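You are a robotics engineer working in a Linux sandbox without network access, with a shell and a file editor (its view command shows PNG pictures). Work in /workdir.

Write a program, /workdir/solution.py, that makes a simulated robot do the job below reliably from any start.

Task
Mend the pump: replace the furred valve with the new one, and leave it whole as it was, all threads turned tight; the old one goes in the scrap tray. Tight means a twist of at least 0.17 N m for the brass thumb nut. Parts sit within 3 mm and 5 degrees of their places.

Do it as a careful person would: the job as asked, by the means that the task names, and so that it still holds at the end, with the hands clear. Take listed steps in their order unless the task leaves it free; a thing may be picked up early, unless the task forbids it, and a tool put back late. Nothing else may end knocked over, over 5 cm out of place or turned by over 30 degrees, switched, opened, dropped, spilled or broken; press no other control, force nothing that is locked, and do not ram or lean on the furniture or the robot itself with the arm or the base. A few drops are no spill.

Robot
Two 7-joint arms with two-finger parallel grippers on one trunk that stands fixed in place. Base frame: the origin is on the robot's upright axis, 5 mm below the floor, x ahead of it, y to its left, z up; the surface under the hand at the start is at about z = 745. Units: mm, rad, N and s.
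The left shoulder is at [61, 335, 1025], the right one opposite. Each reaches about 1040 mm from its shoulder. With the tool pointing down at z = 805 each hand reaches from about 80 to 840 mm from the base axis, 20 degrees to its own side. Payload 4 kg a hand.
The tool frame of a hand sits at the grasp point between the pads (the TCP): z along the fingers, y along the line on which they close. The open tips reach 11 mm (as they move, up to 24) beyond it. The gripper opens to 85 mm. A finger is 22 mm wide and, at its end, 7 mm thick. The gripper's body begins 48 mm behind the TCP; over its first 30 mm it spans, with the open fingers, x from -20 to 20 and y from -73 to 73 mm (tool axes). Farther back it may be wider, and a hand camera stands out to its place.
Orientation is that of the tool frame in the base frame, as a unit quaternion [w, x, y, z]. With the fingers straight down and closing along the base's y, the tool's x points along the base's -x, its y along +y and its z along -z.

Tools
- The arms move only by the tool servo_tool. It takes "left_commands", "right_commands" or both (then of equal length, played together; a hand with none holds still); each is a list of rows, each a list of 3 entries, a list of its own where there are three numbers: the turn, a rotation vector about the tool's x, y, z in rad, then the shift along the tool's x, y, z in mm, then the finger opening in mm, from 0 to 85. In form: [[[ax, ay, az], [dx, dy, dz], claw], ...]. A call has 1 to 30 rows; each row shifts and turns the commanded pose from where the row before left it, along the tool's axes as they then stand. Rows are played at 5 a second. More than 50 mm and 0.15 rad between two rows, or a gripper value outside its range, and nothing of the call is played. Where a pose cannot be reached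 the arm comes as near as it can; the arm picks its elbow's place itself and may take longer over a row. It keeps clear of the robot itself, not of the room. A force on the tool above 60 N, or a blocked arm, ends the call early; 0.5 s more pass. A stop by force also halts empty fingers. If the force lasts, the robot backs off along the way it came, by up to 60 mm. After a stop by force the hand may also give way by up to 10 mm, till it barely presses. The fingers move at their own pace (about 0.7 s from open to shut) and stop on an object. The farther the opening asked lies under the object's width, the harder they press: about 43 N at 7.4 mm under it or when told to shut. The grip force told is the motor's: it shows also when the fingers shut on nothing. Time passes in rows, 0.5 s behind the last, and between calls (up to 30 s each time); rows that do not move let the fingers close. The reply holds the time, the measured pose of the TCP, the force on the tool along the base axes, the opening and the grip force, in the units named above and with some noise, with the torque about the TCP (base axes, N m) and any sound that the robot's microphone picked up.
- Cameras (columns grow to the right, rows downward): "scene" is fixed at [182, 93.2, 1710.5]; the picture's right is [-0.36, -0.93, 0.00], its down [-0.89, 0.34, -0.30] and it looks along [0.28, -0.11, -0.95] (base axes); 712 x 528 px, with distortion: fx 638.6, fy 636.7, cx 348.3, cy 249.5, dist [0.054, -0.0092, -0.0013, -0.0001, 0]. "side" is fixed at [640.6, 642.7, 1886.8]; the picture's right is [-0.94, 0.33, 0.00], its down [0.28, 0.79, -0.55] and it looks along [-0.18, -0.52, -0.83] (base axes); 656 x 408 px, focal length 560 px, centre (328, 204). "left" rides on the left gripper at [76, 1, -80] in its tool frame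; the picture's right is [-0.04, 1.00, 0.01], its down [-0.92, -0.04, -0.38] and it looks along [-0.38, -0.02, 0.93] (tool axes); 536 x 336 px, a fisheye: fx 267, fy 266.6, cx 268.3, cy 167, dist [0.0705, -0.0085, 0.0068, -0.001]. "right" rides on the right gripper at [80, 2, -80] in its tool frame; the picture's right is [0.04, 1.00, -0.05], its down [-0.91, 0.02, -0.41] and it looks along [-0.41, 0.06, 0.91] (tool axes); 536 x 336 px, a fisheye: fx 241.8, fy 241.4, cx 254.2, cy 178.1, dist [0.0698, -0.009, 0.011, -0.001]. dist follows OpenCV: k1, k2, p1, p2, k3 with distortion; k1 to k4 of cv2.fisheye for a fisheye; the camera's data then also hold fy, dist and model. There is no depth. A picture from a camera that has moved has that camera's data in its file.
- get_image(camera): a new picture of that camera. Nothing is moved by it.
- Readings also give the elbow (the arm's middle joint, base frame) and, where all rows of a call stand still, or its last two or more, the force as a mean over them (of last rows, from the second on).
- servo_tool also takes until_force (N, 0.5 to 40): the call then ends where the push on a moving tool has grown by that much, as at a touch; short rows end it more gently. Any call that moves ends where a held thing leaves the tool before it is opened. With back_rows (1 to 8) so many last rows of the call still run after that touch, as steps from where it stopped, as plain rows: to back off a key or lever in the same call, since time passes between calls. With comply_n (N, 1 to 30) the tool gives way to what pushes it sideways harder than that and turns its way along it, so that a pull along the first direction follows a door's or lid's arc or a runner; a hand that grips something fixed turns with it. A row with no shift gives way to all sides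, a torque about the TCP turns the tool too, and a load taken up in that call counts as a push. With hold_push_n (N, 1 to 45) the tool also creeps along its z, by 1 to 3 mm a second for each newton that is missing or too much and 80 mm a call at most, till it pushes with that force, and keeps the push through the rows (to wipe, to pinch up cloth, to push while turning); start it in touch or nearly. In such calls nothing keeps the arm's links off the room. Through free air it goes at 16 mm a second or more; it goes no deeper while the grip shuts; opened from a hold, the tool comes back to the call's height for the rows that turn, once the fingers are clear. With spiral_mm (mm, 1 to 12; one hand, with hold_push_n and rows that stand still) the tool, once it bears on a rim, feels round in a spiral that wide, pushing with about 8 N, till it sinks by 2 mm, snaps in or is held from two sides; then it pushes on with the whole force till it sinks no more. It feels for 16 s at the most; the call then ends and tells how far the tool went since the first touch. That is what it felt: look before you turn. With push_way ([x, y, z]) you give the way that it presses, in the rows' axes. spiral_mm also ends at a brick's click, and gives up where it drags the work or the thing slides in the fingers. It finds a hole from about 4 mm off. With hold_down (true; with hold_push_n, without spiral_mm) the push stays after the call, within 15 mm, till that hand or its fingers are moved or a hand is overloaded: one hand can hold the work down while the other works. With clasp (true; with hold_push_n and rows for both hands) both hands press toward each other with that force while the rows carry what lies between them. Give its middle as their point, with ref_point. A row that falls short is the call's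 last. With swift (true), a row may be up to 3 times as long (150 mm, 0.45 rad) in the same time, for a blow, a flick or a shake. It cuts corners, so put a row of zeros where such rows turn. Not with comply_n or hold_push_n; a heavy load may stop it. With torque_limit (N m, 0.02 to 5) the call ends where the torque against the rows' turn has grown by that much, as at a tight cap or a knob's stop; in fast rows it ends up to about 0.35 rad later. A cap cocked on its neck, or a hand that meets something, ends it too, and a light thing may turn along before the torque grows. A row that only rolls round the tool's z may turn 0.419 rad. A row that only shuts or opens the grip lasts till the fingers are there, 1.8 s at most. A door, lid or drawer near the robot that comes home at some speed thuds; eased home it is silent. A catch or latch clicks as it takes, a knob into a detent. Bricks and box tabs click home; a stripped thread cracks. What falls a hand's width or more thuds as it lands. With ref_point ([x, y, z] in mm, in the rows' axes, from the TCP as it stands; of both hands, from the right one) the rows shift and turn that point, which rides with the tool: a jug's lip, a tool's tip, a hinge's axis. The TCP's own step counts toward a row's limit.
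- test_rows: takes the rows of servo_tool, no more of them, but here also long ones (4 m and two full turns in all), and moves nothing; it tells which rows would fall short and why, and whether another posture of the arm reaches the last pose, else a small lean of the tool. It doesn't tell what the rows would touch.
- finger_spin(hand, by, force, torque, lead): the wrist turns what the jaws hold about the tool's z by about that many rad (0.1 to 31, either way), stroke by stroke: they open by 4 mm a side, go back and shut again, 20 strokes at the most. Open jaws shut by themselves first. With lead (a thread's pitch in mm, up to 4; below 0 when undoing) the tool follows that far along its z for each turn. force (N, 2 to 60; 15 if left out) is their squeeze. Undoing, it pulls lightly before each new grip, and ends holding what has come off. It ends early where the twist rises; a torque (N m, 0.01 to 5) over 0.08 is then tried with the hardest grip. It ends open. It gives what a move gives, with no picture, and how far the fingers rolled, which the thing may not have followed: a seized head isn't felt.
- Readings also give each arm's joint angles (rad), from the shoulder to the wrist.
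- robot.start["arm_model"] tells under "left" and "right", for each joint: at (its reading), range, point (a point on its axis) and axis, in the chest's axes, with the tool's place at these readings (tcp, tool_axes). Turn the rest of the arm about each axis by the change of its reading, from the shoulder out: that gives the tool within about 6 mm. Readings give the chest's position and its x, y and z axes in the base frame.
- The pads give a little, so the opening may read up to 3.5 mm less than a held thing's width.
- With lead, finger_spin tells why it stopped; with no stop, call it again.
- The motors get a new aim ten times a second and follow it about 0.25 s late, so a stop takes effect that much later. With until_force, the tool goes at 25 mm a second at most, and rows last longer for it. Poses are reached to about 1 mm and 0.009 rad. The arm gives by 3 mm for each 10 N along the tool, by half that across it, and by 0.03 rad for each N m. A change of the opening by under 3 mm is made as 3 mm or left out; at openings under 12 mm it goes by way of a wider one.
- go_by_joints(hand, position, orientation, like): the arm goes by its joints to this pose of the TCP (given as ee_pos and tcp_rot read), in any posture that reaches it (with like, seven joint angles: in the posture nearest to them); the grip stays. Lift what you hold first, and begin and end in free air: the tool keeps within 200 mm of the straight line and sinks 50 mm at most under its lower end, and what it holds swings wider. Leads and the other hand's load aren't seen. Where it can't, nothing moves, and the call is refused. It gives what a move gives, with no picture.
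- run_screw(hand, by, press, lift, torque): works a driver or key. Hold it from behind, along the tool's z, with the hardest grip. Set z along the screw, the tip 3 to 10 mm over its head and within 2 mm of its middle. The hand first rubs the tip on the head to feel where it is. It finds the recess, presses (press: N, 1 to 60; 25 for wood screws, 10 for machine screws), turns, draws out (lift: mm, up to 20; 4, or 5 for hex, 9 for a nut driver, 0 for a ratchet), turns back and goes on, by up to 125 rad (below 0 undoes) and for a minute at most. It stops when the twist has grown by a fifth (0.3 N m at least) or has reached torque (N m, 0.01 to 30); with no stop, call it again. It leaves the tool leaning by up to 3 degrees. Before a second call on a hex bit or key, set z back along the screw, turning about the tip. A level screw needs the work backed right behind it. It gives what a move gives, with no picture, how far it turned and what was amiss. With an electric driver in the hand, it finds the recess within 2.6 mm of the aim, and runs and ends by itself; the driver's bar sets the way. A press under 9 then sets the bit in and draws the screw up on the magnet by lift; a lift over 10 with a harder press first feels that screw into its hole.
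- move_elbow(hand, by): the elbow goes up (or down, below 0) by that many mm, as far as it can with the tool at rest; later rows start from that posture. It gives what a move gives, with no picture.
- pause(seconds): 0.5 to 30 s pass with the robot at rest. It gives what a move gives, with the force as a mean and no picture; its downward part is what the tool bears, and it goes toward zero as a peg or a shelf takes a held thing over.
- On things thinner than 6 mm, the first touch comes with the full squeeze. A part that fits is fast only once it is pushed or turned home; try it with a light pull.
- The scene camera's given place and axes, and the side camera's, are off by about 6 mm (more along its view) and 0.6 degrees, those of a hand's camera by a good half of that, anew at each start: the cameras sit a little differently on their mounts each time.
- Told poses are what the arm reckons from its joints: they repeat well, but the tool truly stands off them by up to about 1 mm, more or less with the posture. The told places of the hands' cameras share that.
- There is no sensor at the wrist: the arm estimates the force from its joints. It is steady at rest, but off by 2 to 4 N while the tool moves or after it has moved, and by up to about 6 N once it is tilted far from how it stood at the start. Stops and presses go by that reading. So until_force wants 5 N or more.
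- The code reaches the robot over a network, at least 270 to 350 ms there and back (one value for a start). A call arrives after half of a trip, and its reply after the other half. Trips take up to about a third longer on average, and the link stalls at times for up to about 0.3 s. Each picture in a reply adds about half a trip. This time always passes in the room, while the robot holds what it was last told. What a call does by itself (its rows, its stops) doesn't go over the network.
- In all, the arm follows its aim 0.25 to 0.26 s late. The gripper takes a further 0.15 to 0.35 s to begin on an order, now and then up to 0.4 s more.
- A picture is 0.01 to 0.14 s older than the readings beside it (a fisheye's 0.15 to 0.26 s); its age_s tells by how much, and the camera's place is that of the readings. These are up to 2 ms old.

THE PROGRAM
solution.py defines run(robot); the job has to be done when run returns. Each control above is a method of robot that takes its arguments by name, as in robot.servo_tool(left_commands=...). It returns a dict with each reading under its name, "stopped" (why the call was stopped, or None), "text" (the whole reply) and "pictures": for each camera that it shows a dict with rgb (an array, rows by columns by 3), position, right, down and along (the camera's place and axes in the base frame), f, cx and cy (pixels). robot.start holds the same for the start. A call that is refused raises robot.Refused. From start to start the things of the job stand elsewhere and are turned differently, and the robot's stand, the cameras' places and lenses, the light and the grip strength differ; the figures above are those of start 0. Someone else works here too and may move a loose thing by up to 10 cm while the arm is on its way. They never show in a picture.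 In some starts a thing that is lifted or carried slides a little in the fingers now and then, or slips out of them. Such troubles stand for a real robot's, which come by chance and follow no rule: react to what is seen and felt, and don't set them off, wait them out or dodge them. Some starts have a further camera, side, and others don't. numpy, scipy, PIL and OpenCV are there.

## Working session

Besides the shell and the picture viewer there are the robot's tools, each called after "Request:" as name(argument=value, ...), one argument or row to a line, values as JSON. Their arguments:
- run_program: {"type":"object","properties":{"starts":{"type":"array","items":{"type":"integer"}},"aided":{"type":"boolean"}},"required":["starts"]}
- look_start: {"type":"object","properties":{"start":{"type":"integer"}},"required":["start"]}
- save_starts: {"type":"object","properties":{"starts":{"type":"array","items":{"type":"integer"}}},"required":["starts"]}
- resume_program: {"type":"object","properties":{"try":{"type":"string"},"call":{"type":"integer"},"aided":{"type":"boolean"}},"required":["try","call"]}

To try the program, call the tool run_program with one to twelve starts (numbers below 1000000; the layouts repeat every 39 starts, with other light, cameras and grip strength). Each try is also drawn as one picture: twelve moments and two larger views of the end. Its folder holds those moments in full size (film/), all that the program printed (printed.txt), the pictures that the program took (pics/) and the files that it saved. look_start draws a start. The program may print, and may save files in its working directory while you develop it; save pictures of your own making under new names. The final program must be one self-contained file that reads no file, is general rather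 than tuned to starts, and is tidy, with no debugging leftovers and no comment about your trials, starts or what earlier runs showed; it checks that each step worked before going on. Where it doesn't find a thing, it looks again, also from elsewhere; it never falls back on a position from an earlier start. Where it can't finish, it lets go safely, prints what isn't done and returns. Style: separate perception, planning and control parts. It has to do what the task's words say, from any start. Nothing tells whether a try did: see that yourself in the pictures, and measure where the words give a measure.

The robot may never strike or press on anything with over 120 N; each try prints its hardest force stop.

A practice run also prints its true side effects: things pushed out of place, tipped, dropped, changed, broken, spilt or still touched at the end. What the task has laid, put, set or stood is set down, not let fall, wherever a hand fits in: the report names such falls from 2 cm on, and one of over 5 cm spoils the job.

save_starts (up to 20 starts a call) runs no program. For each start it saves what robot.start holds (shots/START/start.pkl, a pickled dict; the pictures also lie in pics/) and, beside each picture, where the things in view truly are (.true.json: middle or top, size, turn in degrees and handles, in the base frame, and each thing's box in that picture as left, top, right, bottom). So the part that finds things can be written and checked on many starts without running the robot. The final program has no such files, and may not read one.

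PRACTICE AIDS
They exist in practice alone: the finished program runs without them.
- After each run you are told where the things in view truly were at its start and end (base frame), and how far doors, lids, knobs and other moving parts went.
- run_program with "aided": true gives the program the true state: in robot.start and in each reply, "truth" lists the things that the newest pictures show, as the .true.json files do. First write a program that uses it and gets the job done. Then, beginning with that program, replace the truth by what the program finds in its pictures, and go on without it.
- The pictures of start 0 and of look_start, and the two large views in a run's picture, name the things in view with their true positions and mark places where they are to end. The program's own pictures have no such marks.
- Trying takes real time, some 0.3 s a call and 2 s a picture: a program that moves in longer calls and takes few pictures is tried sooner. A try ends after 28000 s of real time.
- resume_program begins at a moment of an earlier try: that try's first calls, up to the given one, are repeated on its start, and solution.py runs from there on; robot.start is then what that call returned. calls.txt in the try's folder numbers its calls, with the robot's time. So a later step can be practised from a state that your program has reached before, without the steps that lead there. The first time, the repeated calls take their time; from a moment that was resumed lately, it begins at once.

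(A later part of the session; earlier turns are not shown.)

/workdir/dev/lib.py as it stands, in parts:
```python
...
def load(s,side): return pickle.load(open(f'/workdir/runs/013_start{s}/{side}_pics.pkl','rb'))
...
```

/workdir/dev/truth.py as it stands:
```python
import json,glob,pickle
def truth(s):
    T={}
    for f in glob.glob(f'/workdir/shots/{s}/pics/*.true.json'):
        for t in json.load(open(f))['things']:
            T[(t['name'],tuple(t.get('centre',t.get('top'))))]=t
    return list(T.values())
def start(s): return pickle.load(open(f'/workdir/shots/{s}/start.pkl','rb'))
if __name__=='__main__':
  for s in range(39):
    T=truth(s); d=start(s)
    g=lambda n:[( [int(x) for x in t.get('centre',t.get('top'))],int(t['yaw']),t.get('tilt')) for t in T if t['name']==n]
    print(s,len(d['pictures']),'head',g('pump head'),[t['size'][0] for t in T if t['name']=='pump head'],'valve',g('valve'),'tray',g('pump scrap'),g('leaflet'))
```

Request:
run_program(
  starts=[35101,35105,35110,35112,35116,35118,35120,35123,35126,35127,35130,35133],
)

```text
start 35101: the program ran to its end; ended at 1072 s after 369 calls; force stops 0; side effects: none; picture: runs/043_start35101/film.png
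truly, at the start (base frame, mm): valve middle [573.0, 77.0, 752.0], turned 8.0 degrees; pump head middle [425.0, 36.0, 855.0], turned -87.0 degrees; brass thumb nut middle [464.0, 38.0, 854.0], turned 125.0 degrees; brass thumb nut middle [383.0, 72.0, 854.0], turned 112.0 degrees; brass thumb nut middle [388.0, -5.0, 855.0], turned 177.0 degrees; pump scrap top [396.0, -80.0, 744.0], turned 81.0 degrees; spacer tube middle [361.0, -228.0, 791.0], turned -88.0 degrees; spacer tube middle [363.0, -282.0, 791.0], turned -88.0 degrees; spacer tube middle [365.0, -335.0, 791.0], turned -88.0 degrees; scrap tray middle [396.0, -80.0, 752.0], turned 81.0 degrees; spacer holder middle [363.0, -282.0, 754.0], turned -88.0 degrees; vent dome middle [557.0, -267.0, 760.0], turned -103.0 degrees
truly, at the end (base frame, mm): valve middle [416.0, 35.0, 838.0], turned 34.0 degrees; pump head middle [425.0, 36.0, 855.0], turned -87.0 degrees; brass thumb nut middle [464.0, 38.0, 853.0], turned 61.0 degrees; brass thumb nut middle [383.0, 72.0, 853.0], turned 51.0 degrees; brass thumb nut middle [388.0, -5.0, 853.0], turned -138.0 degrees; furred valve middle [398.0, -80.0, 755.0], turned -87.0 degrees; pump scrap top [396.0, -80.0, 744.0], turned 81.0 degrees; vent base middle [523.0, -588.0, 788.0], turned -66.0 degrees; thumb nut middle [338.0, -488.0, 747.0], turned -139.0 degrees; sealing washer middle [331.0, -427.0, 744.0], turned -35.0 degrees; fly screen middle [550.0, -779.0, 779.0], turned -64.0 degrees; spacer tube middle [365.0, -335.0, 791.0], turned -88.0 degrees; fan wheel middle [438.0, -786.0, 750.0], turned -87.0 degrees; sealing washer middle [275.0, -451.0, 744.0], turned -28.0 degrees; white plug middle [657.0, 465.0, 746.0], turned -87.0 degrees; spacer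 tube middle [363.0, -282.0, 791.0], turned -88.0 degrees
The pump is mended.

start 35105: the program ran to its end; ended at 1415 s after 468 calls; force stops 0; side effects: none; picture: runs/043_start35105/film.png
truly, at the start (base frame, mm): valve middle [370.0, 76.0, 745.0], turned 179.0 degrees; pump head middle [471.0, -47.0, 849.0], turned -84.0 degrees; brass thumb nut middle [510.0, -43.0, 847.0], turned -84.0 degrees; brass thumb nut middle [428.0, -13.0, 847.0], turned -84.0 degrees; brass thumb nut middle [436.0, -90.0, 849.0], turned 97.0 degrees; pump scrap top [486.0, -183.0, 737.0], turned -93.0 degrees; spacer tube middle [396.0, -420.0, 780.0], turned -45.0 degrees; spacer tube middle [431.0, -454.0, 780.0], turned -45.0 degrees; scrap tray middle [486.0, -183.0, 745.0], turned -93.0 degrees; spacer tube middle [465.0, -489.0, 780.0], turned -45.0 degrees; sealing washer middle [348.0, -379.0, 737.0], turned -88.0 degrees; vent dome middle [629.0, -356.0, 752.0], turned -99.0 degrees; spacer holder middle [431.0, -454.0, 746.0], turned -45.0 degrees; sealing washer middle [343.0, -465.0, 737.0], turned -88.0 degrees; sealing washer middle [381.0, -508.0, 737.0], turned -89.0 degrees
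truly, at the end (base frame, mm): valve middle [462.0, -48.0, 832.0], turned 156.0 degrees; pump head middle [471.0, -47.0, 849.0], turned -84.0 degrees; brass thumb nut middle [510.0, -43.0, 847.0], turned 176.0 degrees; brass thumb nut middle [428.0, -13.0, 847.0], turned 152.0 degrees; brass thumb nut middle [436.0, -90.0, 847.0], turned -12.0 degrees; furred valve middle [486.0, -183.0, 749.0], turned -84.0 degrees; pump scrap top [486.0, -183.0, 737.0], turned -93.0 degrees; spacer tube middle [465.0, -489.0, 780.0], turned -45.0 degrees; spacer tube middle [431.0, -454.0, 780.0], turned -45.0 degrees; thumb nut middle [416.0, -567.0, 740.0], turned -101.0 degrees; spacer tube middle [396.0, -420.0, 780.0], turned -45.0 degrees; sealing washer middle [381.0, -508.0, 737.0], turned -89.0 degrees; spacer holder middle [431.0, -454.0, 746.0], turned -45.0 degrees; vent base middle [562.0, -648.0, 782.0], turned -114.0 degrees; sealing washer middle [343.0, -465.0, 737.0], turned -88.0 degrees; sealing washer middle [348.0, -379.0, 737.0], turned -88.0 degrees
Setback: the thumb nut slipped out of the fingers.
Setback: the thumb nut lay upside down.
The pump is mended.

start 35110: the program ran to its end; ended at 1093 s after 370 calls; force stops 0; side effects: none; picture: runs/043_start35110/film.png
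truly, at the start (base frame, mm): valve middle [469.0, 77.0, 743.0], turned -162.0 degrees; pump head middle [545.0, -78.0, 848.0], turned -76.0 degrees; brass thumb nut middle [584.0, -68.0, 847.0], turned -76.0 degrees; brass thumb nut middle [497.0, -50.0, 847.0], turned -76.0 degrees; brass thumb nut middle [515.0, -125.0, 847.0], turned -76.0 degrees; pump scrap top [681.0, -105.0, 735.0], turned 34.0 degrees
truly, at the end (base frame, mm): valve middle [536.0, -80.0, 831.0], turned -136.0 degrees; pump head middle [545.0, -78.0, 848.0], turned -76.0 degrees; brass thumb nut middle [584.0, -68.0, 847.0], turned 42.0 degrees; brass thumb nut middle [497.0, -50.0, 847.0], turned 44.0 degrees; brass thumb nut middle [515.0, -125.0, 847.0], turned 74.0 degrees; furred valve middle [681.0, -103.0, 747.0], turned -77.0 degrees; pump scrap top [681.0, -105.0, 735.0], turned 34.0 degrees; spacer tube middle [560.0, -515.0, 782.0], turned -105.0 degrees; spacer tube middle [574.0, -465.0, 782.0], turned -105.0 degrees; sealing washer middle [488.0, -521.0, 735.0], turned -77.0 degrees; sealing washer middle [505.0, -469.0, 735.0], turned -72.0 degrees; sealing washer middle [549.0, -641.0, 735.0], turned -40.0 degrees; thumb nut middle [542.0, -693.0, 739.0], turned -32.0 degrees; spacer tube middle [587.0, -414.0, 782.0], turned -105.0 degrees; spacer holder middle [574.0, -465.0, 745.0], turned -105.0 degrees; vent base middle [719.0, -657.0, 780.0], turned -35.0 degrees
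The pump is mended.

start 35112: the program ran to its end; ended at 1206 s after 401 calls; force stops 0; side effects: none; picture: runs/043_start35112/film.png
truly, at the start (base frame, mm): valve middle [420.0, 72.0, 748.0], turned -114.0 degrees; pump head middle [528.0, 65.0, 851.0], turned -83.0 degrees; brass thumb nut middle [567.0, 69.0, 849.0], turned -83.0 degrees; brass thumb nut middle [485.0, 98.0, 851.0], turned 90.0 degrees; brass thumb nut middle [493.0, 22.0, 851.0], turned 77.0 degrees; pump scrap top [537.0, -107.0, 740.0], turned -85.0 degrees; spacer tube middle [499.0, -255.0, 786.0], turned -83.0 degrees; spacer tube middle [505.0, -307.0, 786.0], turned -83.0 degrees; spacer tube middle [511.0, -359.0, 786.0], turned -83.0 degrees; scrap tray middle [537.0, -107.0, 749.0], turned -85.0 degrees; sealing washer middle [441.0, -311.0, 740.0], turned -46.0 degrees; spacer holder middle [505.0, -307.0, 750.0], turned -83.0 degrees; sealing washer middle [407.0, -385.0, 740.0], turned -99.0 degrees; sealing washer middle [461.0, -413.0, 740.0], turned -51.0 degrees; vent dome middle [694.0, -308.0, 756.0], turned -68.0 degrees
truly, at the end (base frame, mm): valve middle [519.0, 64.0, 834.0], turned -144.0 degrees; pump head middle [528.0, 65.0, 851.0], turned -83.0 degrees; brass thumb nut middle [567.0, 69.0, 849.0], turned 146.0 degrees; brass thumb nut middle [485.0, 98.0, 849.0], turned 58.0 degrees; brass thumb nut middle [493.0, 22.0, 849.0], turned 23.0 degrees; furred valve middle [537.0, -108.0, 752.0], turned -83.0 degrees; pump scrap top [537.0, -107.0, 740.0], turned -85.0 degrees; thumb nut middle [487.0, -518.0, 744.0], turned -72.0 degrees; spacer tube middle [511.0, -359.0, 786.0], turned -83.0 degrees; sealing washer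 middle [461.0, -413.0, 740.0], turned -51.0 degrees; sealing washer middle [407.0, -385.0, 740.0], turned -99.0 degrees; vent base middle [634.0, -515.0, 785.0], turned -79.0 degrees; spacer tube middle [505.0, -307.0, 786.0], turned -83.0 degrees; fan wheel middle [588.0, -755.0, 746.0], turned -83.0 degrees; sealing washer middle [441.0, -311.0, 740.0], turned -46.0 degrees; spacer holder middle [505.0, -307.0, 750.0], turned -83.0 degrees
Setback: the pump head is no longer where it was.
The pump is mended.

start 35116: the program ran to its end; ended at 2660 s after 1069 calls; force stops 0; side effects: none; picture: runs/043_start35116/film.png
truly, at the start (base frame, mm): valve middle [553.0, -67.0, 743.0], turned 74.0 degrees; pump head middle [584.0, 73.0, 848.0], turned -40.0 degrees; brass thumb nut middle [610.0, 104.0, 848.0], turned 85.0 degrees; brass thumb nut middle [529.0, 68.0, 847.0], turned 156.0 degrees; brass thumb nut middle [589.0, 17.0, 847.0], turned -40.0 degrees; pump scrap top [707.0, -32.0, 735.0], turned -31.0 degrees
truly, at the end (base frame, mm): valve middle [579.0, 66.0, 831.0], turned 80.0 degrees; pump head middle [585.0, 73.0, 848.0], turned -40.0 degrees; brass thumb nut middle [610.0, 104.0, 847.0], turned 63.0 degrees; brass thumb nut middle [529.0, 68.0, 847.0], turned 69.0 degrees; brass thumb nut middle [436.0, 88.0, 743.0], turned -80.0 degrees; furred valve middle [707.0, -30.0, 747.0], turned -45.0 degrees; pump scrap top [707.0, -32.0, 735.0], turned -31.0 degrees; white plug middle [431.0, 537.0, 737.0], turned -40.0 degrees; red plug middle [485.0, 492.0, 737.0], turned -40.0 degrees
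Setback: the pump head is no longer where it was.
Setback: the thumb nut slipped out of the fingers.
Setback: the fingers missed the thumb nut.
Setback: the fingers missed the thumb nut.
Setback: the fingers missed the thumb nut.
Setback: the fingers missed the thumb nut.
Setback: the fingers missed the thumb nut.
Setback: the fingers missed the thumb nut.
Setback: the fingers missed the thumb nut.
Setback: the fingers missed the thumb nut.
Setback: the fingers missed the thumb nut.
Not done: screw on thumb nut 3.

start 35118: the program ran to its end; ended at 1169 s after 385 calls; force stops 0; side effects: none; picture: runs/043_start35118/film.png
truly, at the start (base frame, mm): valve middle [372.0, 101.0, 742.0], turned -96.0 degrees; pump head middle [439.0, -38.0, 845.0], turned -90.0 degrees; brass thumb nut middle [478.0, -38.0, 844.0], turned 120.0 degrees; brass thumb nut middle [400.0, 1.0, 845.0], turned 16.0 degrees; brass thumb nut middle [400.0, -76.0, 844.0], turned -156.0 degrees; pump scrap top [350.0, -165.0, 734.0], turned 67.0 degrees; spacer tube middle [356.0, -317.0, 778.0], turned -79.0 degrees; spacer tube middle [365.0, -365.0, 778.0], turned -79.0 degrees; spacer tube middle [374.0, -414.0, 778.0], turned -79.0 degrees; vent dome middle [551.0, -364.0, 749.0], turned -57.0 degrees; spacer holder middle [365.0, -365.0, 743.0], turned -79.0 degrees; scrap tray middle [350.0, -165.0, 742.0], turned 67.0 degrees; sealing washer middle [301.0, -408.0, 734.0], turned -87.0 degrees; sealing washer middle [310.0, -469.0, 734.0], turned -44.0 degrees; leaflet middle [759.0, -97.0, 863.0], turned -88.0 degrees; sealing washer middle [278.0, -546.0, 734.0], turned -98.0 degrees
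truly, at the end (base frame, mm): valve middle [430.0, -37.0, 828.0], turned -90.0 degrees; pump head middle [439.0, -37.0, 845.0], turned -90.0 degrees; brass thumb nut middle [478.0, -38.0, 843.0], turned -80.0 degrees; brass thumb nut middle [400.0, 1.0, 843.0], turned 150.0 degrees; brass thumb nut middle [400.0, -76.0, 843.0], turned -20.0 degrees; furred valve middle [349.0, -166.0, 746.0], turned -120.0 degrees; pump scrap top [350.0, -165.0, 734.0], turned 67.0 degrees; vent base middle [430.0, -627.0, 779.0], turned -136.0 degrees; spacer tube middle [374.0, -414.0, 778.0], turned -79.0 degrees; thumb nut middle [283.0, -636.0, 738.0], turned -80.0 degrees; spacer tube middle [365.0, -365.0, 778.0], turned -79.0 degrees; sealing washer middle [278.0, -546.0, 734.0], turned -98.0 degrees; sealing washer middle [310.0, -469.0, 734.0], turned -44.0 degrees; fly screen middle [518.0, -791.0, 767.0], turned -122.0 degrees; sealing washer middle [301.0, -408.0, 734.0], turned -87.0 degrees; spacer tube middle [356.0, -317.0, 778.0], turned -79.0 degrees
Setback: the fingers missed the thumb nut.
The pump is mended.

start 35120: the program ran to its end; ended at 1220 s after 393 calls; force stops 0; side effects: none; picture: runs/043_start35120/film.png
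truly, at the start (base frame, mm): valve middle [628.0, 159.0, 746.0], turned 141.0 degrees; pump head middle [673.0, 1.0, 851.0], turned -57.0 degrees; brass thumb nut middle [706.0, 23.0, 850.0], turned -143.0 degrees; brass thumb nut middle [618.0, 11.0, 849.0], turned -57.0 degrees; brass thumb nut middle [661.0, -54.0, 851.0], turned 110.0 degrees; pump scrap top [706.0, -160.0, 738.0], turned 97.0 degrees
truly, at the end (base frame, mm): valve middle [665.0, -4.0, 834.0], turned 123.0 degrees; pump head middle [673.0, 1.0, 851.0], turned -56.0 degrees; brass thumb nut middle [706.0, 23.0, 849.0], turned 13.0 degrees; brass thumb nut middle [618.0, 11.0, 849.0], turned 85.0 degrees; brass thumb nut middle [661.0, -54.0, 849.0], turned 59.0 degrees; furred valve middle [707.0, -161.0, 750.0], turned -56.0 degrees; pump scrap top [706.0, -160.0, 738.0], turned 97.0 degrees; white plug middle [658.0, 489.0, 740.0], turned -57.0 degrees; red plug middle [697.0, 430.0, 740.0], turned -57.0 degrees
Setback: the pump head slipped out of the fingers.
The pump is mended.

start 35123: the program ran to its end; ended at 1214 s after 401 calls; force stops 0; side effects: none; picture: runs/043_start35123/film.png
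truly, at the start (base frame, mm): valve middle [389.0, -12.0, 755.0], turned -95.0 degrees; pump head middle [506.0, -22.0, 858.0], turned -57.0 degrees; brass thumb nut middle [539.0, 0.0, 856.0], turned -57.0 degrees; brass thumb nut middle [452.0, -11.0, 856.0], turned -57.0 degrees; brass thumb nut middle [494.0, -75.0, 858.0], turned -15.0 degrees; pump scrap top [594.0, 97.0, 747.0], turned -92.0 degrees; spacer tube middle [638.0, -335.0, 788.0], turned -35.0 degrees; spacer tube middle [676.0, -362.0, 788.0], turned -35.0 degrees; sealing washer middle [600.0, -409.0, 747.0], turned -24.0 degrees; spacer holder middle [676.0, -362.0, 755.0], turned -35.0 degrees; spacer tube middle [714.0, -388.0, 788.0], turned -35.0 degrees; vent dome middle [731.0, -233.0, 763.0], turned 10.0 degrees; sealing washer middle [664.0, -470.0, 747.0], turned -72.0 degrees; scrap tray middle [594.0, 97.0, 755.0], turned -92.0 degrees; sealing washer middle [641.0, -520.0, 747.0], turned -38.0 degrees; red plug middle [533.0, 408.0, 749.0], turned -57.0 degrees
truly, at the end (base frame, mm): valve middle [498.0, -26.0, 841.0], turned -117.0 degrees; pump head middle [505.0, -22.0, 858.0], turned -57.0 degrees; brass thumb nut middle [539.0, 0.0, 856.0], turned -80.0 degrees; brass thumb nut middle [452.0, -11.0, 856.0], turned -174.0 degrees; brass thumb nut middle [494.0, -75.0, 856.0], turned 179.0 degrees; furred valve middle [597.0, 97.0, 759.0], turned -57.0 degrees; pump scrap top [594.0, 97.0, 747.0], turned -92.0 degrees; white plug middle [494.0, 467.0, 749.0], turned -57.0 degrees; red plug middle [533.0, 408.0, 749.0], turned -57.0 degrees; sealing washer middle [641.0, -520.0, 747.0], turned -38.0 degrees; sealing washer middle [600.0, -409.0, 747.0], turned -24.0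 degrees; sealing washer middle [664.0, -470.0, 747.0], turned -72.0 degrees; spacer tube middle [638.0, -335.0, 788.0], turned -35.0 degrees; spacer tube middle [676.0, -362.0, 788.0], turned -35.0 degrees; spacer tube middle [714.0, -388.0, 788.0], turned -35.0 degrees
Setback: the thumb nut is no longer where it was.
The pump is mended.

start 35126: the program ran to its end; ended at 1063 s after 367 calls; force stops 0; side effects: none; picture: runs/043_start35126/film.png
truly, at the start (base frame, mm): valve middle [455.0, 149.0, 744.0], turned -24.0 degrees; pump head middle [468.0, -5.0, 842.0], turned -99.0 degrees; brass thumb nut middle [505.0, -11.0, 841.0], turned -99.0 degrees; brass thumb nut middle [436.0, 37.0, 841.0], turned -99.0 degrees; brass thumb nut middle [425.0, -35.0, 842.0], turned -32.0 degrees; pump scrap top [446.0, -165.0, 736.0], turned -85.0 degrees; spacer tube middle [343.0, -260.0, 780.0], turned -90.0 degrees; spacer tube middle [342.0, -310.0, 780.0], turned -90.0 degrees; scrap tray middle [446.0, -165.0, 745.0], turned -85.0 degrees; spacer tube middle [342.0, -359.0, 780.0], turned -90.0 degrees; spacer holder middle [342.0, -310.0, 745.0], turned -90.0 degrees; vent dome middle [498.0, -344.0, 753.0], turned -67.0 degrees; sealing washer middle [278.0, -319.0, 736.0], turned -119.0 degrees
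truly, at the end (base frame, mm): valve middle [459.0, -4.0, 827.0], turned -39.0 degrees; pump head middle [468.0, -5.0, 842.0], turned -99.0 degrees; brass thumb nut middle [505.0, -11.0, 841.0], turned -28.0 degrees; brass thumb nut middle [436.0, 37.0, 841.0], turned -65.0 degrees; brass thumb nut middle [425.0, -35.0, 841.0], turned 74.0 degrees; furred valve middle [447.0, -163.0, 748.0], turned -99.0 degrees; pump scrap top [446.0, -165.0, 736.0], turned -85.0 degrees; vent base middle [430.0, -617.0, 781.0], turned -82.0 degrees; fly screen middle [422.0, -785.0, 767.0], turned -76.0 degrees; spacer tube middle [342.0, -359.0, 780.0], turned -90.0 degrees; sealing washer middle [256.0, -488.0, 736.0], turned -131.0 degrees; thumb nut middle [215.0, -554.0, 740.0], turned -73.0 degrees; leaflet middle [744.0, -581.0, 870.0], turned -101.0 degrees; sealing washer middle [266.0, -435.0, 736.0], turned -67.0 degrees; vent dome middle [498.0, -344.0, 753.0], turned -67.0 degrees; spacer tube middle [342.0, -310.0, 780.0], turned -90.0 degrees
The pump is mended.

start 35127: the program ran to its end; ended at 2339 s after 1021 calls; force stops 0; side effects: none; picture: runs/043_start35127/film.png
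truly, at the start (base frame, mm): valve middle [430.0, 111.0, 751.0], turned 162.0 degrees; pump head middle [494.0, -54.0, 852.0], turned -76.0 degrees; brass thumb nut middle [531.0, -44.0, 850.0], turned -76.0 degrees; brass thumb nut middle [447.0, -27.0, 852.0], turned -179.0 degrees; brass thumb nut middle [466.0, -99.0, 851.0], turned -61.0 degrees; pump scrap top [610.0, -57.0, 743.0], turned 178.0 degrees; spacer tube middle [504.0, -306.0, 788.0], turned -74.0 degrees; spacer tube middle [518.0, -354.0, 788.0], turned -74.0 degrees; spacer tube middle [532.0, -402.0, 788.0], turned -74.0 degrees; spacer holder middle [518.0, -354.0, 752.0], turned -74.0 degrees; sealing washer middle [457.0, -412.0, 744.0], turned -121.0 degrees
truly, at the end (base frame, mm): valve middle [430.0, 111.0, 751.0], turned 162.0 degrees; pump head middle [494.0, -54.0, 852.0], turned -76.0 degrees; brass thumb nut middle [546.0, 64.0, 747.0], turned -133.0 degrees; brass thumb nut middle [942.0, -305.0, 747.0], turned -26.0 degrees; brass thumb nut middle [466.0, -99.0, 851.0], turned -60.0 degrees; pump scrap top [610.0, -57.0, 743.0], turned 178.0 degrees; thumb nut middle [464.0, -604.0, 747.0], turned -58.0 degrees; sealing washer middle [430.0, -519.0, 744.0], turned -63.0 degrees; sealing washer middle [499.0, -550.0, 744.0], turned -103.0 degrees; spacer tube middle [532.0, -402.0, 788.0], turned -74.0 degrees; sealing washer middle [457.0, -412.0, 744.0], turned -121.0 degrees; spacer tube middle [518.0, -354.0, 788.0], turned -74.0 degrees; vent base middle [642.0, -580.0, 788.0], turned -28.0 degrees; spacer tube middle [504.0, -306.0, 788.0], turned -74.0 degrees; spacer holder middle [518.0, -354.0, 752.0], turned -74.0 degrees; white plug middle [641.0, 412.0,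 746.0], turned -76.0 degrees
Setback: the thumb nut slipped out of the fingers.
Setback: the thumb nut is not to be seen.
Setback: the thumb nut is not to be seen.
Setback: the thumb nut is not to be seen.
Setback: the thumb nut is not to be seen.
Setback: the thumb nut is not to be seen.
Setback: the thumb nut is not to be seen.
Setback: the thumb nut is not to be seen.
Setback: the thumb nut is not to be seen.
Setback: the thumb nut is not to be seen.
Not done: take off thumb nut 2; take off thumb nut 3; take off the pump head; take out the furred valve; get the furred valve into the scrap tray; fit the new valve; fit the pump head; screw on thumb nut 1; screw on thumb nut 2; screw on thumb nut 3; see that the scrap tray is in its place; see that the furred valve is still in the tray.

start 35130: the program ran to its end; ended at 1122 s after 382 calls; force stops 0; side effects: none; picture: runs/043_start35130/film.png
truly, at the start (base frame, mm): valve middle [330.0, 117.0, 753.0], turned 154.0 degrees; pump head middle [420.0, -45.0, 854.0], turned -85.0 degrees; brass thumb nut middle [458.0, -42.0, 853.0], turned 23.0 degrees; brass thumb nut middle [378.0, -12.0, 854.0], turned -121.0 degrees; brass thumb nut middle [385.0, -86.0, 853.0], turned -127.0 degrees; pump scrap top [443.0, -194.0, 746.0], turned -74.0 degrees; spacer tube middle [365.0, -386.0, 792.0], turned -79.0 degrees; scrap tray middle [443.0, -194.0, 754.0], turned -74.0 degrees; red plug middle [644.0, 322.0, 748.0], turned -85.0 degrees; leaflet middle [766.0, -64.0, 882.0], turned -89.0 degrees; spacer tube middle [375.0, -437.0, 792.0], turned -79.0 degrees
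truly, at the end (base frame, mm): valve middle [411.0, -46.0, 837.0], turned 155.0 degrees; pump head middle [420.0, -45.0, 854.0], turned -85.0 degrees; brass thumb nut middle [458.0, -42.0, 852.0], turned 80.0 degrees; brass thumb nut middle [378.0, -12.0, 852.0], turned 50.0 degrees; brass thumb nut middle [385.0, -86.0, 852.0], turned 11.0 degrees; furred valve middle [444.0, -193.0, 757.0], turned -85.0 degrees; pump scrap top [443.0, -194.0, 746.0], turned -74.0 degrees; spacer tube middle [385.0, -488.0, 792.0], turned -79.0 degrees; spacer tube middle [375.0, -437.0, 792.0], turned -79.0 degrees; thumb nut middle [374.0, -582.0, 749.0], turned -74.0 degrees; vent base middle [524.0, -634.0, 790.0], turned -69.0 degrees; sealing washer middle [334.0, -550.0, 746.0], turned -64.0 degrees; spacer tube middle [365.0, -386.0, 792.0], turned -79.0 degrees; spacer holder middle [375.0, -437.0, 755.0], turned -79.0 degrees; sealing washer middle [302.0, -485.0, 746.0], turned -83.0 degrees; vent dome middle [513.0, -412.0, 762.0], turned -50.0 degrees
Setback: the new valve is no longer where it was.
The pump is mended.

start 35133: the program ran to its end; ended at 1120 s after 379 calls; force stops 0; side effects: none; picture: runs/043_start35133/film.png
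truly, at the start (base frame, mm): valve middle [619.0, -20.0, 757.0], turned 78.0 degrees; pump head middle [461.0, -55.0, 856.0], turned -85.0 degrees; brass thumb nut middle [499.0, -52.0, 854.0], turned 7.0 degrees; brass thumb nut middle [421.0, -21.0, 855.0], turned 65.0 degrees; brass thumb nut middle [427.0, -95.0, 855.0], turned -59.0 degrees; pump scrap top [375.0, 71.0, 749.0], turned -161.0 degrees; spacer tube middle [379.0, -310.0, 796.0], turned -77.0 degrees; spacer tube middle [391.0, -361.0, 796.0], turned -77.0 degrees; spacer tube middle [403.0, -412.0, 796.0], turned -77.0 degrees; spacer holder middle [391.0, -361.0, 759.0], turned -77.0 degrees; scrap tray middle [375.0, 71.0, 757.0], turned -161.0 degrees; sealing washer middle [312.0, -428.0, 750.0], turned -64.0 degrees
truly, at the end (base frame, mm): valve middle [453.0, -55.0, 840.0], turned 95.0 degrees; pump head middle [461.0, -55.0, 856.0], turned -85.0 degrees; brass thumb nut middle [499.0, -52.0, 854.0], turned 124.0 degrees; brass thumb nut middle [421.0, -21.0, 854.0], turned -128.0 degrees; brass thumb nut middle [427.0, -95.0, 854.0], turned 83.0 degrees; furred valve middle [374.0, 70.0, 761.0], turned -85.0 degrees; pump scrap top [375.0, 71.0, 749.0], turned -161.0 degrees; thumb nut middle [418.0, -586.0, 753.0], turned -118.0 degrees; spacer tube middle [403.0, -412.0, 796.0], turned -77.0 degrees; sealing washer middle [395.0, -486.0, 750.0], turned -61.0 degrees; sealing washer middle [328.0, -604.0, 750.0], turned -48.0 degrees; spacer tube middle [391.0, -361.0, 796.0], turned -77.0 degrees; vent base middle [587.0, -633.0, 794.0], turned -80.0 degrees; sealing washer middle [312.0, -428.0, 750.0], turned -64.0 degrees; vent dome middle [597.0, -432.0, 765.0], turned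 -11.0 degrees; spacer holder middle [391.0, -361.0, 759.0], turned -77.0 degrees
The pump is mended.
```

View /workdir/runs/043_start35116/film.png

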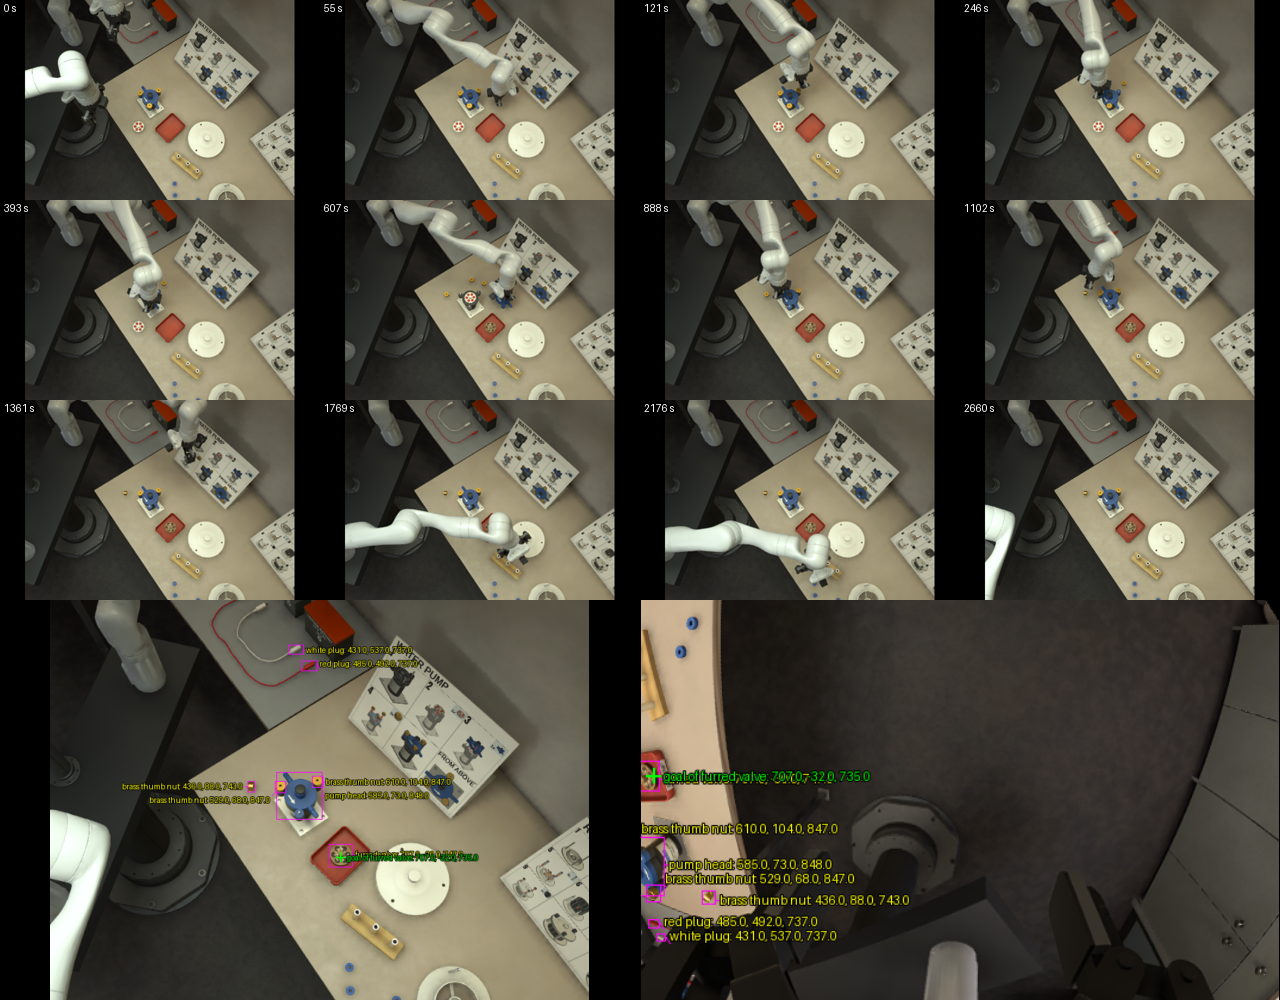

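View /workdir/runs/043_start35127/film.png

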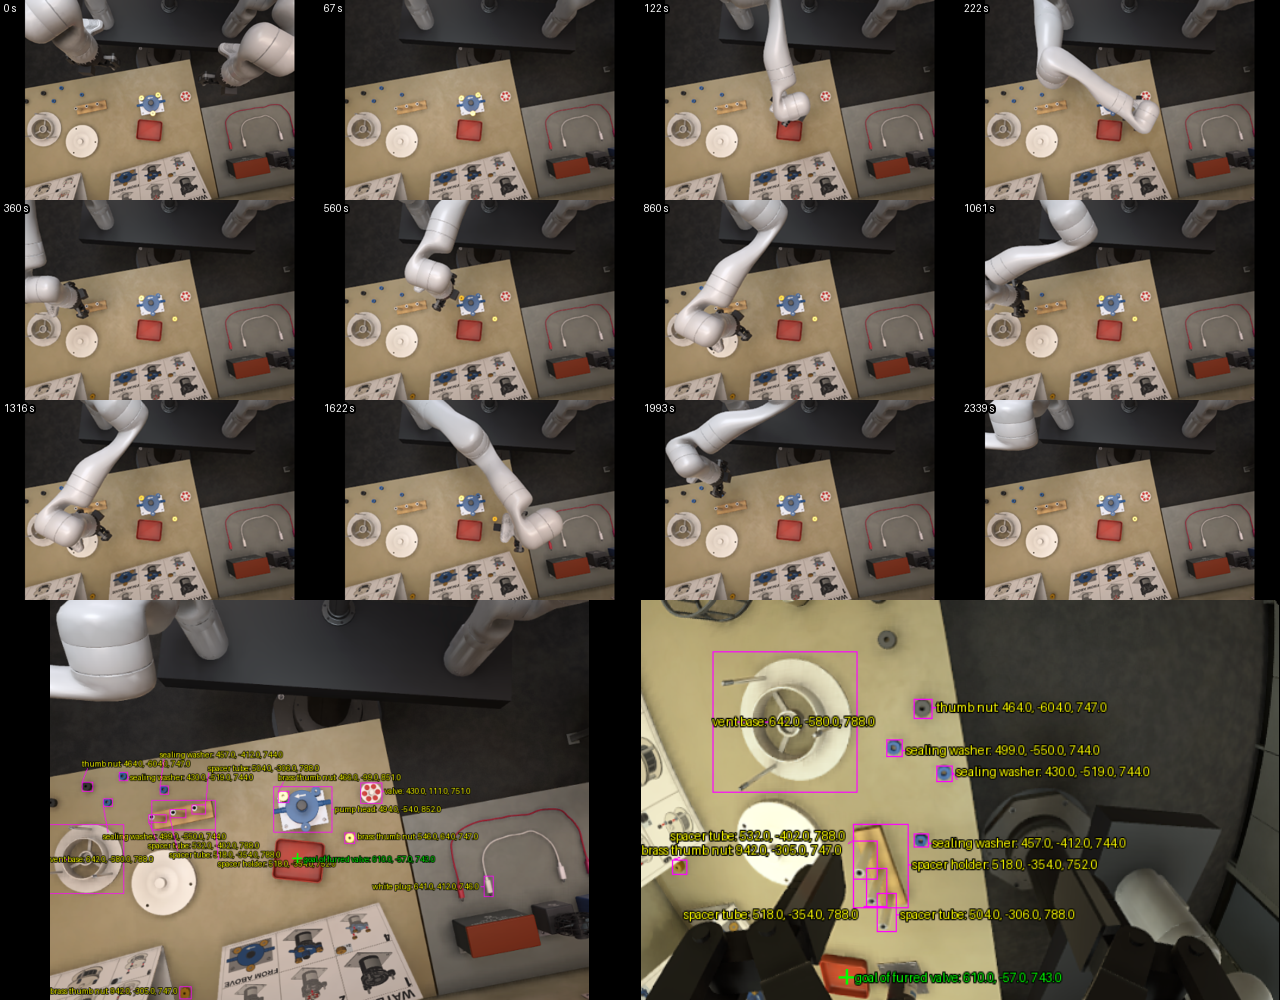

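```bash
cd /workdir && cp -r src dev/src_043 && ls runs/043_start35116/pics | wc -l && ls runs/043_start35116/pics | tail -30 | tr '\n' ' ' && awk 'NR>=300 && NR<=480 {printf "%s:%s:%s ", $1,$2,substr($4,1,1)}' runs/043_start35116/calls.txt; echo; cat dev/shim.py | head -80; cat dev/lib.py
```

```text
700
969_left.json 969_left.png 971_left.json 971_left.png 973_left.json 973_left.png 975_left.json 975_left.png 977_left.json 977_left.png 979_left.json 979_left.png 982_left.json 982_left.png 984_left.json 984_left.png 986_left.json 986_left.png 988_left.json 988_left.png 990_left.json 990_left.png 992_left.json 992_left.png 994_left.json 994_left.png 996_left.json 996_left.png 998_left.json 998_left.png 300:823.4:s 301:823.7:g 302:825.3:s 303:825.6:g 304:828.4:s 305:828.8:g 306:830.3:s 307:832.1:s 308:833.5:s 309:834.8:s 310:838.4:s 311:838.8:g 312:842.1:s 313:843.7:s 314:848.9:s 315:850.2:s 316:857.2:s 317:862.3:s 318:869.5:s 319:875.5:s 320:882.6:s 321:888.5:s 322:895.8:s 323:903.4:s 324:910.9:s 325:916.0:s 326:923.3:s 327:926.5:s 328:929.7:s 329:930.9:s 330:932.3:s 331:933.7:s 332:936.3:s 333:942.5:s 334:947.7:s 335:949.0:s 336:952.9:s 337:954.0:s 338:955.5:s 339:956.9:s 340:959.5:s 341:960.7:s 342:962.1:s 343:963.5:s 344:966.1:s 345:972.4:s 346:973.8:s 347:976.9:s 348:980.4:s 349:981.8:s 350:984.0:s 351:984.3:g 352:990.2:s 353:990.5:g 354:992.1:s 355:992.4:g 356:999.4:s 357:1004.1:s 358:1004.4:g 359:1006.0:s 360:1007.8:s 361:1009.2:s 362:1010.4:s 363:1012.2:s 364:1014.3:s 365:1014.6:g 366:1022.1:s 367:1025.5:s 368:1025.8:g 369:1027.4:s 370:1027.7:g 371:1034.8:s 372:1037.6:s 373:1038.0:g 374:1045.2:s 375:1048.2:s 376:1048.5:g 377:1055.9:s 378:1058.2:s 379:1059.4:s 380:1061.6:s 381:1063.2:s 382:1065.6:s 383:1073.1:s 384:1074.9:s 385:1076.9:s 386:1078.3:s 387:1079.7:s 388:1084.0:s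 389:1084.3:g 390:1091.7:s 391:1092.0:g 392:1093.8:s 393:1094.1:g 394:1101.5:s 395:1103.3:s 396:1104.6:s 397:1105.8:s 398:1107.2:s 399:1108.4:s 400:1109.5:s 401:1110.7:s 402:1113.6:s 403:1113.9:g 404:1118.2:s 405:1118.5:g 406:1122.5:s 407:1122.8:g 408:1126.9:s 409:1127.2:g 410:1131.2:s 411:1131.5:g 412:1133.5:s 413:1133.8:g 414:1137.9:s 415:1138.2:g 416:1142.4:s 417:1142.7:g 418:1146.8:s 419:1147.1:g 420:1150.7:s 421:1152.6:s 422:1152.9:g 423:1157.0:s 424:1157.3:g 425:1161.4:s 426:1161.7:g 427:1165.8:s 428:1166.1:g 429:1169.1:s 430:1169.4:g 431:1173.5:s 432:1173.8:g 433:1177.8:s 434:1178.2:g 435:1182.2:s 436:1182.5:g 437:1186.6:s 438:1187.8:s 439:1191.8:s 440:1193.1:s 441:1193.4:g 442:1197.0:s 443:1198.3:s 444:1198.6:g 445:1200.6:s 446:1201.8:s 447:1202.2:g 448:1203.8:s 449:1205.0:s 450:1205.3:g 451:1206.9:s 452:1208.1:s 453:1208.4:g 454:1211.1:s 455:1212.3:s 456:1212.6:g 457:1215.1:s 458:1215.4:g 459:1219.6:s 460:1219.9:g 461:1224.9:s 462:1225.2:g 463:1226.9:s 464:1227.2:g 465:1229.1:s 466:1229.4:g 467:1236.0:s 468:1236.3:g 469:1243.5:s 470:1243.8:g 471:1245.4:s 472:1245.7:g 473:1250.8:s 474:1276.2:s 475:1280.1:s 476:1280.4:g 477:1287.7:s 478:1291.7:s 479:1292.0:g 480:1298.2:s 


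# ---- development shim (never in the final file)
import pickle as _pk, time as _t, traceback as _tb
np.set_printoptions(precision=1, suppress=True, linewidth=250)
_log=open('log.txt','w'); _depth=[0]; _n=[0]; _calls=[0]; _clock=[0]
def _w(*a): print('%4d %6.1f'%(_calls[0],_clock[0]),' '*_depth[0],*a,file=_log,flush=True)
def _f(x):
    if isinstance(x,Part): return x.shape.name
    if isinstance(x,Shape): return x.name
    if isinstance(x,Pose): return 'Pose(%s yaw %.1f tilt %.1f s%.2f)'%(x.foot,np.degrees(x.yaw),np.degrees(x.tilt),x.score)
    if isinstance(x,(float,np.floating)): return '%.2f'%x
    if isinstance(x,(list,tuple)): return '['+' '.join(map(_f,x[:4]))+']'
    if isinstance(x,(View,Ray)): return type(x).__name__
    if isinstance(x,Hand): return x.side
    if isinstance(x,partial): return x.func.__name__+str(x.keywords)
    if callable(x): return x.__name__
    return ' '.join(str(x).split())[:150]
def _traced(f,name):
    def g(self,*a,**k):
        _w('>',name,*map(_f,a),*map(_f,k.values())); _depth[0]+=1
        try: r=f(self,*a,**k)
        except Exception as e: _depth[0]-=1; _w('!',name,repr(e)[:200]); raise
        _depth[0]-=1
        if r is not None: _w('<',name,_f(r))
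        return r
    return g
import inspect as _in
for _k,_v in list(globals().items()):
    if _in.isfunction(_v) and not _in.isgeneratorfunction(_v) and list(_in.signature(_v).parameters)[:1] in (['work'],['hand']) and _k not in ('free_hand','grip_anew','turn_and_pull'):
        globals()[_k]=_traced(_v,_k)
for _k in ('feel','approach'): setattr(Hand,_k,_traced(getattr(Hand,_k),_k))
_fp=fit_pose
def fit_pose(rays,shape,guess,spread,**k):
    r=_fp(rays,shape,guess,spread,**k); _w('  fit',shape.name,len(rays),'rays d',r[0].foot-guess.foot,'dyaw %.1f'%np.degrees(r[0].yaw-guess.yaw),_f(r)); return r
_look=Hand.look
def _look2(self):
    r=self.robot.get_image(camera=self.side); P=r['pictures'][self.side]
    v=View(P,self.mount,(self.tip,self.axes,self.width))
    Q={k:x for k,x in P.items() if k!='rgb'}; Q.update(png=cv2.imencode('.png',P['rgb'])[1],tip=self.tip,R=self.axes,w=self.width,mount=self.mount,truth=r.get('truth'),tag=_in.stack()[1].function,held=self.hold and _f(self.hold.part),pump=self.pump and vars(self.pump))
    with open('views.pkl','ab') as f: _pk.dump(Q,f)
    T=[t for t in r.get('truth') or [] if t['name'] in('brass thumb nut','valve','furred valve','pump head') and apart(t['centre'],self.tip)<(20 if self.hold else 60)]
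    _w('  PIC',_n[0],Q['tag'],[(t['name'][:7],t['centre'],t['yaw'],t['tilt']) for t in T] if Q['tag']!='survey' else ''); _n[0]+=1
    return v
Hand.look=_look2
class _Robot:
    def __init__(s,r): s.r=r; s.start=r.start; s.Refused=r.Refused
    def __getattr__(s,name):
        def g(**k):
            _calls[0]+=1
            try: r=getattr(s.r,name)(**k)
            except Exception as e: _w('REFUSED',name,e,str(k)[:1500]); raise
            if name=='servo_tool':
                d='left' if 'left_commands' in k else 'right'; _clock[0]=r['clock']; q=r[d+'_tcp_rot']
                R=Rotation.from_quat(np.roll(q,-1)).as_matrix(); m=R@POINTING_DOWN
                notes=[l[:110] for l in r['text'].split('\n') if l and not l.startswith(('left_','right_','chest','clock','left joints','right joints'))]
                _w('   .',d[0],len(k[d+'_commands']),np.array(r[d+'_ee_pos'])+24*R[:,2],'y%.0f l%.1f'%(np.degrees(math.atan2(m[1,0]-m[0,1],m[0,0]+m[1,1])),np.degrees(math.acos(min(1,-R[2,2])))),'F',np.array(r[d+'_ft_force']),'T',r[d+'_torque'][2],'w',r[d+'_gripper_width'],'g',r[d+'_grasp_force'],'q',np.array(r[d+'_joint angles']),*notes)
            elif name!='get_image': _w('   CALL',name,r.get('left_joint angles'),r.get('right_joint angles'))
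            return r
        return g
_run=run
def run(robot):
    t=_t.time()
    try: _run(_Robot(robot))
    except Exception: print(_tb.format_exc()[-1200:]); _w(_tb.format_exc())
    print('real %.0f s, clock %.0f, calls %d'%(_t.time()-t,_clock[0],_calls[0]))
import glob,pickle,sys,time
for f in sorted(glob.glob('/workdir/src/[a-d]_*.py')): exec(compile(open(f).read(),f,'exec'))
np.set_printoptions(precision=2, suppress=True, linewidth=200)
from truth import truth,start
S=[13,20,36,19,28,7,8,21,3,6,24,30]
def load(s,side): return pickle.load(open(f'/workdir/runs/013_start{s}/{side}_pics.pkl','rb'))
def things(T,n): return [t for t in (T['truth'] if isinstance(T,dict) else T) if t['name']==n]
def circ(N):
    N=np.array(N); return np.linalg.solve(np.c_[2*N[:,:2],np.ones(3)],(N[:,:2]**2).sum(1))[:2]
def save(name,ims,cols):
    ims=[np.clip(i if i.ndim==3 else np.dstack([i*255.]*3),0,255).astype(np.uint8) for i in ims]
    while len(ims)%cols: ims.append(ims[0]*0)
    cv2.imwrite(name,np.vstack([np.hstack(ims[i:i+cols]) for i in range(0,len(ims),cols)])[...,::-1])
def V(P,mount=np.zeros(6)): return View(P,mount,(P['tip'],P['R'],P['w']) if P.get('model')=='fisheye' and 'w' in P else None)
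def views(d):
    out=[]
    with open(f'/workdir/runs/{d}/views.pkl','rb') as f:
        while 1:
            try: Q=pickle.load(f)
            except EOFError: return out
            Q['rgb']=cv2.imdecode(Q['png'],1); Q['v']=V(Q,Q['mount']); out.append(Q)
```

```bash
cd /workdir && python - <<'E'
import cv2,numpy as np,glob,json
d='runs/043_start35116/pics/'
ims=[]
for n in (358,365,368,370,373,376,389,391,393,403,405,407):
    f=glob.glob(d+'%03d_*.png'%n)[0]; im=cv2.imread(f); cv2.putText(im,f[-13:],(5,20),0,0.6,(0,255,0),2); ims.append(im)
    j=json.load(open(f[:-3]+'json')); print(n,j['position'],j['along'])
cv2.imwrite('dev/a.png',np.vstack([np.hstack(ims[i:i+3]) for i in range(0,12,3)]))
E
awk 'NR>=480 && NR<=680 {printf "%s:%s:%s ", $1,$2,substr($4,1,1)}' runs/043_start35116/calls.txt
```

```text
358 [481.2, 137.6, 962.8] [0.258, -0.3207, -0.9114]
480:1298.2:s 481:1299.5:s 482:1300.7:s 483:1302.1:s 484:1303.3:s 485:1304.3:s 486:1305.6:s 487:1308.5:s 488:1308.8:g 489:1312.9:s 490:1313.2:g 491:1317.2:s 492:1317.5:g 493:1321.5:s 494:1321.8:g 495:1325.9:s 496:1326.2:g 497:1328.2:s 498:1328.5:g 499:1332.5:s 500:1332.8:g 501:1336.8:s 502:1337.1:g 503:1341.2:s 504:1341.5:g 505:1344.3:s 506:1344.7:g 507:1348.7:s 508:1349.0:g 509:1353.0:s 510:1353.4:g 511:1357.4:s 512:1357.7:g 513:1360.7:s 514:1361.1:g 515:1365.2:s 516:1365.5:g 517:1369.5:s 518:1369.8:g 519:1374.0:s 520:1374.3:g 521:1378.6:s 522:1382.8:s 523:1384.8:s 524:1385.1:g 525:1388.8:s 526:1390.0:s 527:1390.3:g 528:1392.2:s 529:1392.5:g 530:1394.3:s 531:1394.6:g 532:1396.9:s 533:1397.2:g 534:1398.8:s 535:1399.1:g 536:1401.5:s 537:1401.8:g 538:1405.0:s 539:1405.3:g 540:1407.6:s 541:1407.9:g 542:1412.1:s 543:1412.4:g 544:1417.3:s 545:1418.5:s 546:1418.8:g 547:1420.6:s 548:1420.9:g 549:1422.1:s 550:1422.4:g 551:1429.0:s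 552:1429.3:g 553:1436.6:s 554:1437.0:g 555:1438.9:s 556:1439.2:g 557:1443.5:s 558:1469.0:s 559:1472.8:s 560:1473.1:g 561:1480.4:s 562:1484.4:s 563:1484.7:g 564:1490.9:s 565:1492.2:s 566:1493.4:s 567:1494.7:s 568:1495.8:s 569:1496.8:s 570:1498.0:s 571:1501.0:s 572:1501.3:g 573:1505.3:s 574:1505.6:g 575:1509.6:s 576:1509.9:g 577:1513.9:s 578:1514.2:g 579:1518.2:s 580:1518.6:g 581:1520.6:s 582:1521.0:g 583:1525.0:s 584:1525.3:g 585:1529.4:s 586:1529.7:g 587:1533.8:s 588:1534.1:g 589:1537.0:s 590:1537.3:g 591:1541.3:s 592:1541.6:g 593:1545.6:s 594:1545.9:g 595:1549.9:s 596:1550.2:g 597:1553.2:s 598:1553.5:g 599:1557.6:s 600:1557.9:g 601:1562.2:s 602:1562.5:g 603:1566.6:s 604:1566.9:g 605:1570.9:s 606:1575.2:s 607:1576.4:s 608:1576.7:g 609:1580.6:s 610:1581.0:g 611:1582.7:s 612:1583.9:s 613:1584.2:g 614:1585.8:s 615:1587.0:s 616:1587.4:g 617:1589.1:s 618:1589.4:g 619:1591.0:s 620:1591.3:g 621:1593.0:s 622:1593.3:g 623:1596.0:s 624:1596.3:g 625:1598.6:s 626:1598.9:g 627:1603.1:s 628:1603.4:g 629:1608.2:s 630:1608.6:g 631:1610.1:s 632:1610.5:g 633:1611.7:s 634:1612.0:g 635:1618.5:s 636:1618.9:g 637:1626.1:s 638:1626.4:g 639:1628.0:s 640:1628.4:g 641:1632.7:s 642:1657.5:s 643:1661.3:s 644:1661.6:g 645:1668.9:s 646:1672.9:s 647:1673.3:g 648:1679.5:s 649:1680.7:s 650:1681.9:s 651:1683.3:s 652:1684.5:s 653:1685.5:s 654:1686.8:s 655:1689.7:s 656:1690.0:g 657:1694.0:s 658:1694.3:g 659:1698.3:s 660:1698.6:g 661:1702.6:s 662:1702.9:g 663:1706.9:s 664:1707.2:g 665:1709.2:s 666:1709.5:g 667:1713.5:s 668:1713.8:g 669:1717.8:s 670:1718.2:g 671:1722.2:s 672:1722.5:g 673:1725.3:s 674:1725.6:g 675:1729.6:s 676:1730.0:g 677:1734.0:s 678:1734.3:g 679:1738.3:s 680:1738.6:g Traceback (most recent call last):
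  File "<stdin>", line 5, in <module>
IndexError: list index out of range
```

```bash
cd /workdir && ls runs/043_start35116/pics/*.png | sed 's/.*\///' | sort -n | awk -F_ '$1>=345 && $1<=495 {printf "%s ", $0}'; ls runs/043_start35116/pics/*.png | wc -l; grep -c get_image runs/043_start35116/calls.txt; cat runs/043_start35116/pics/358_left.json
```

```text
346_left.png 348_left.png 350_left.png 352_left.png 358_left.png 401_left.png 404_left.png 406_left.png 409_left.png 416_left.png 419_left.png 421_left.png 424_left.png 428_left.png 441_left.png 443_left.png 445_left.png 456_left.png 458_left.png 460_left.png 462_left.png 464_left.png 466_left.png 468_left.png 470_left.png 472_left.png 475_left.png 477_left.png 480_left.png 482_left.png 484_left.png 486_left.png 488_left.png 490_left.png 495_right.png 350
346
{"position": [481.2, 137.6, 962.8], "right": [0.7999, 0.5999, 0.0154], "down": [0.5418, -0.733, 0.4114], "along": [0.258, -0.3207, -0.9114], "f": 271.7, "cx": 270.3, "cy": 168.2, "fy": 271.3, "dist": [0.0006, 0.0165, 0.0044, -0.0006], "model": "fisheye", "age_s": 0.183}
```

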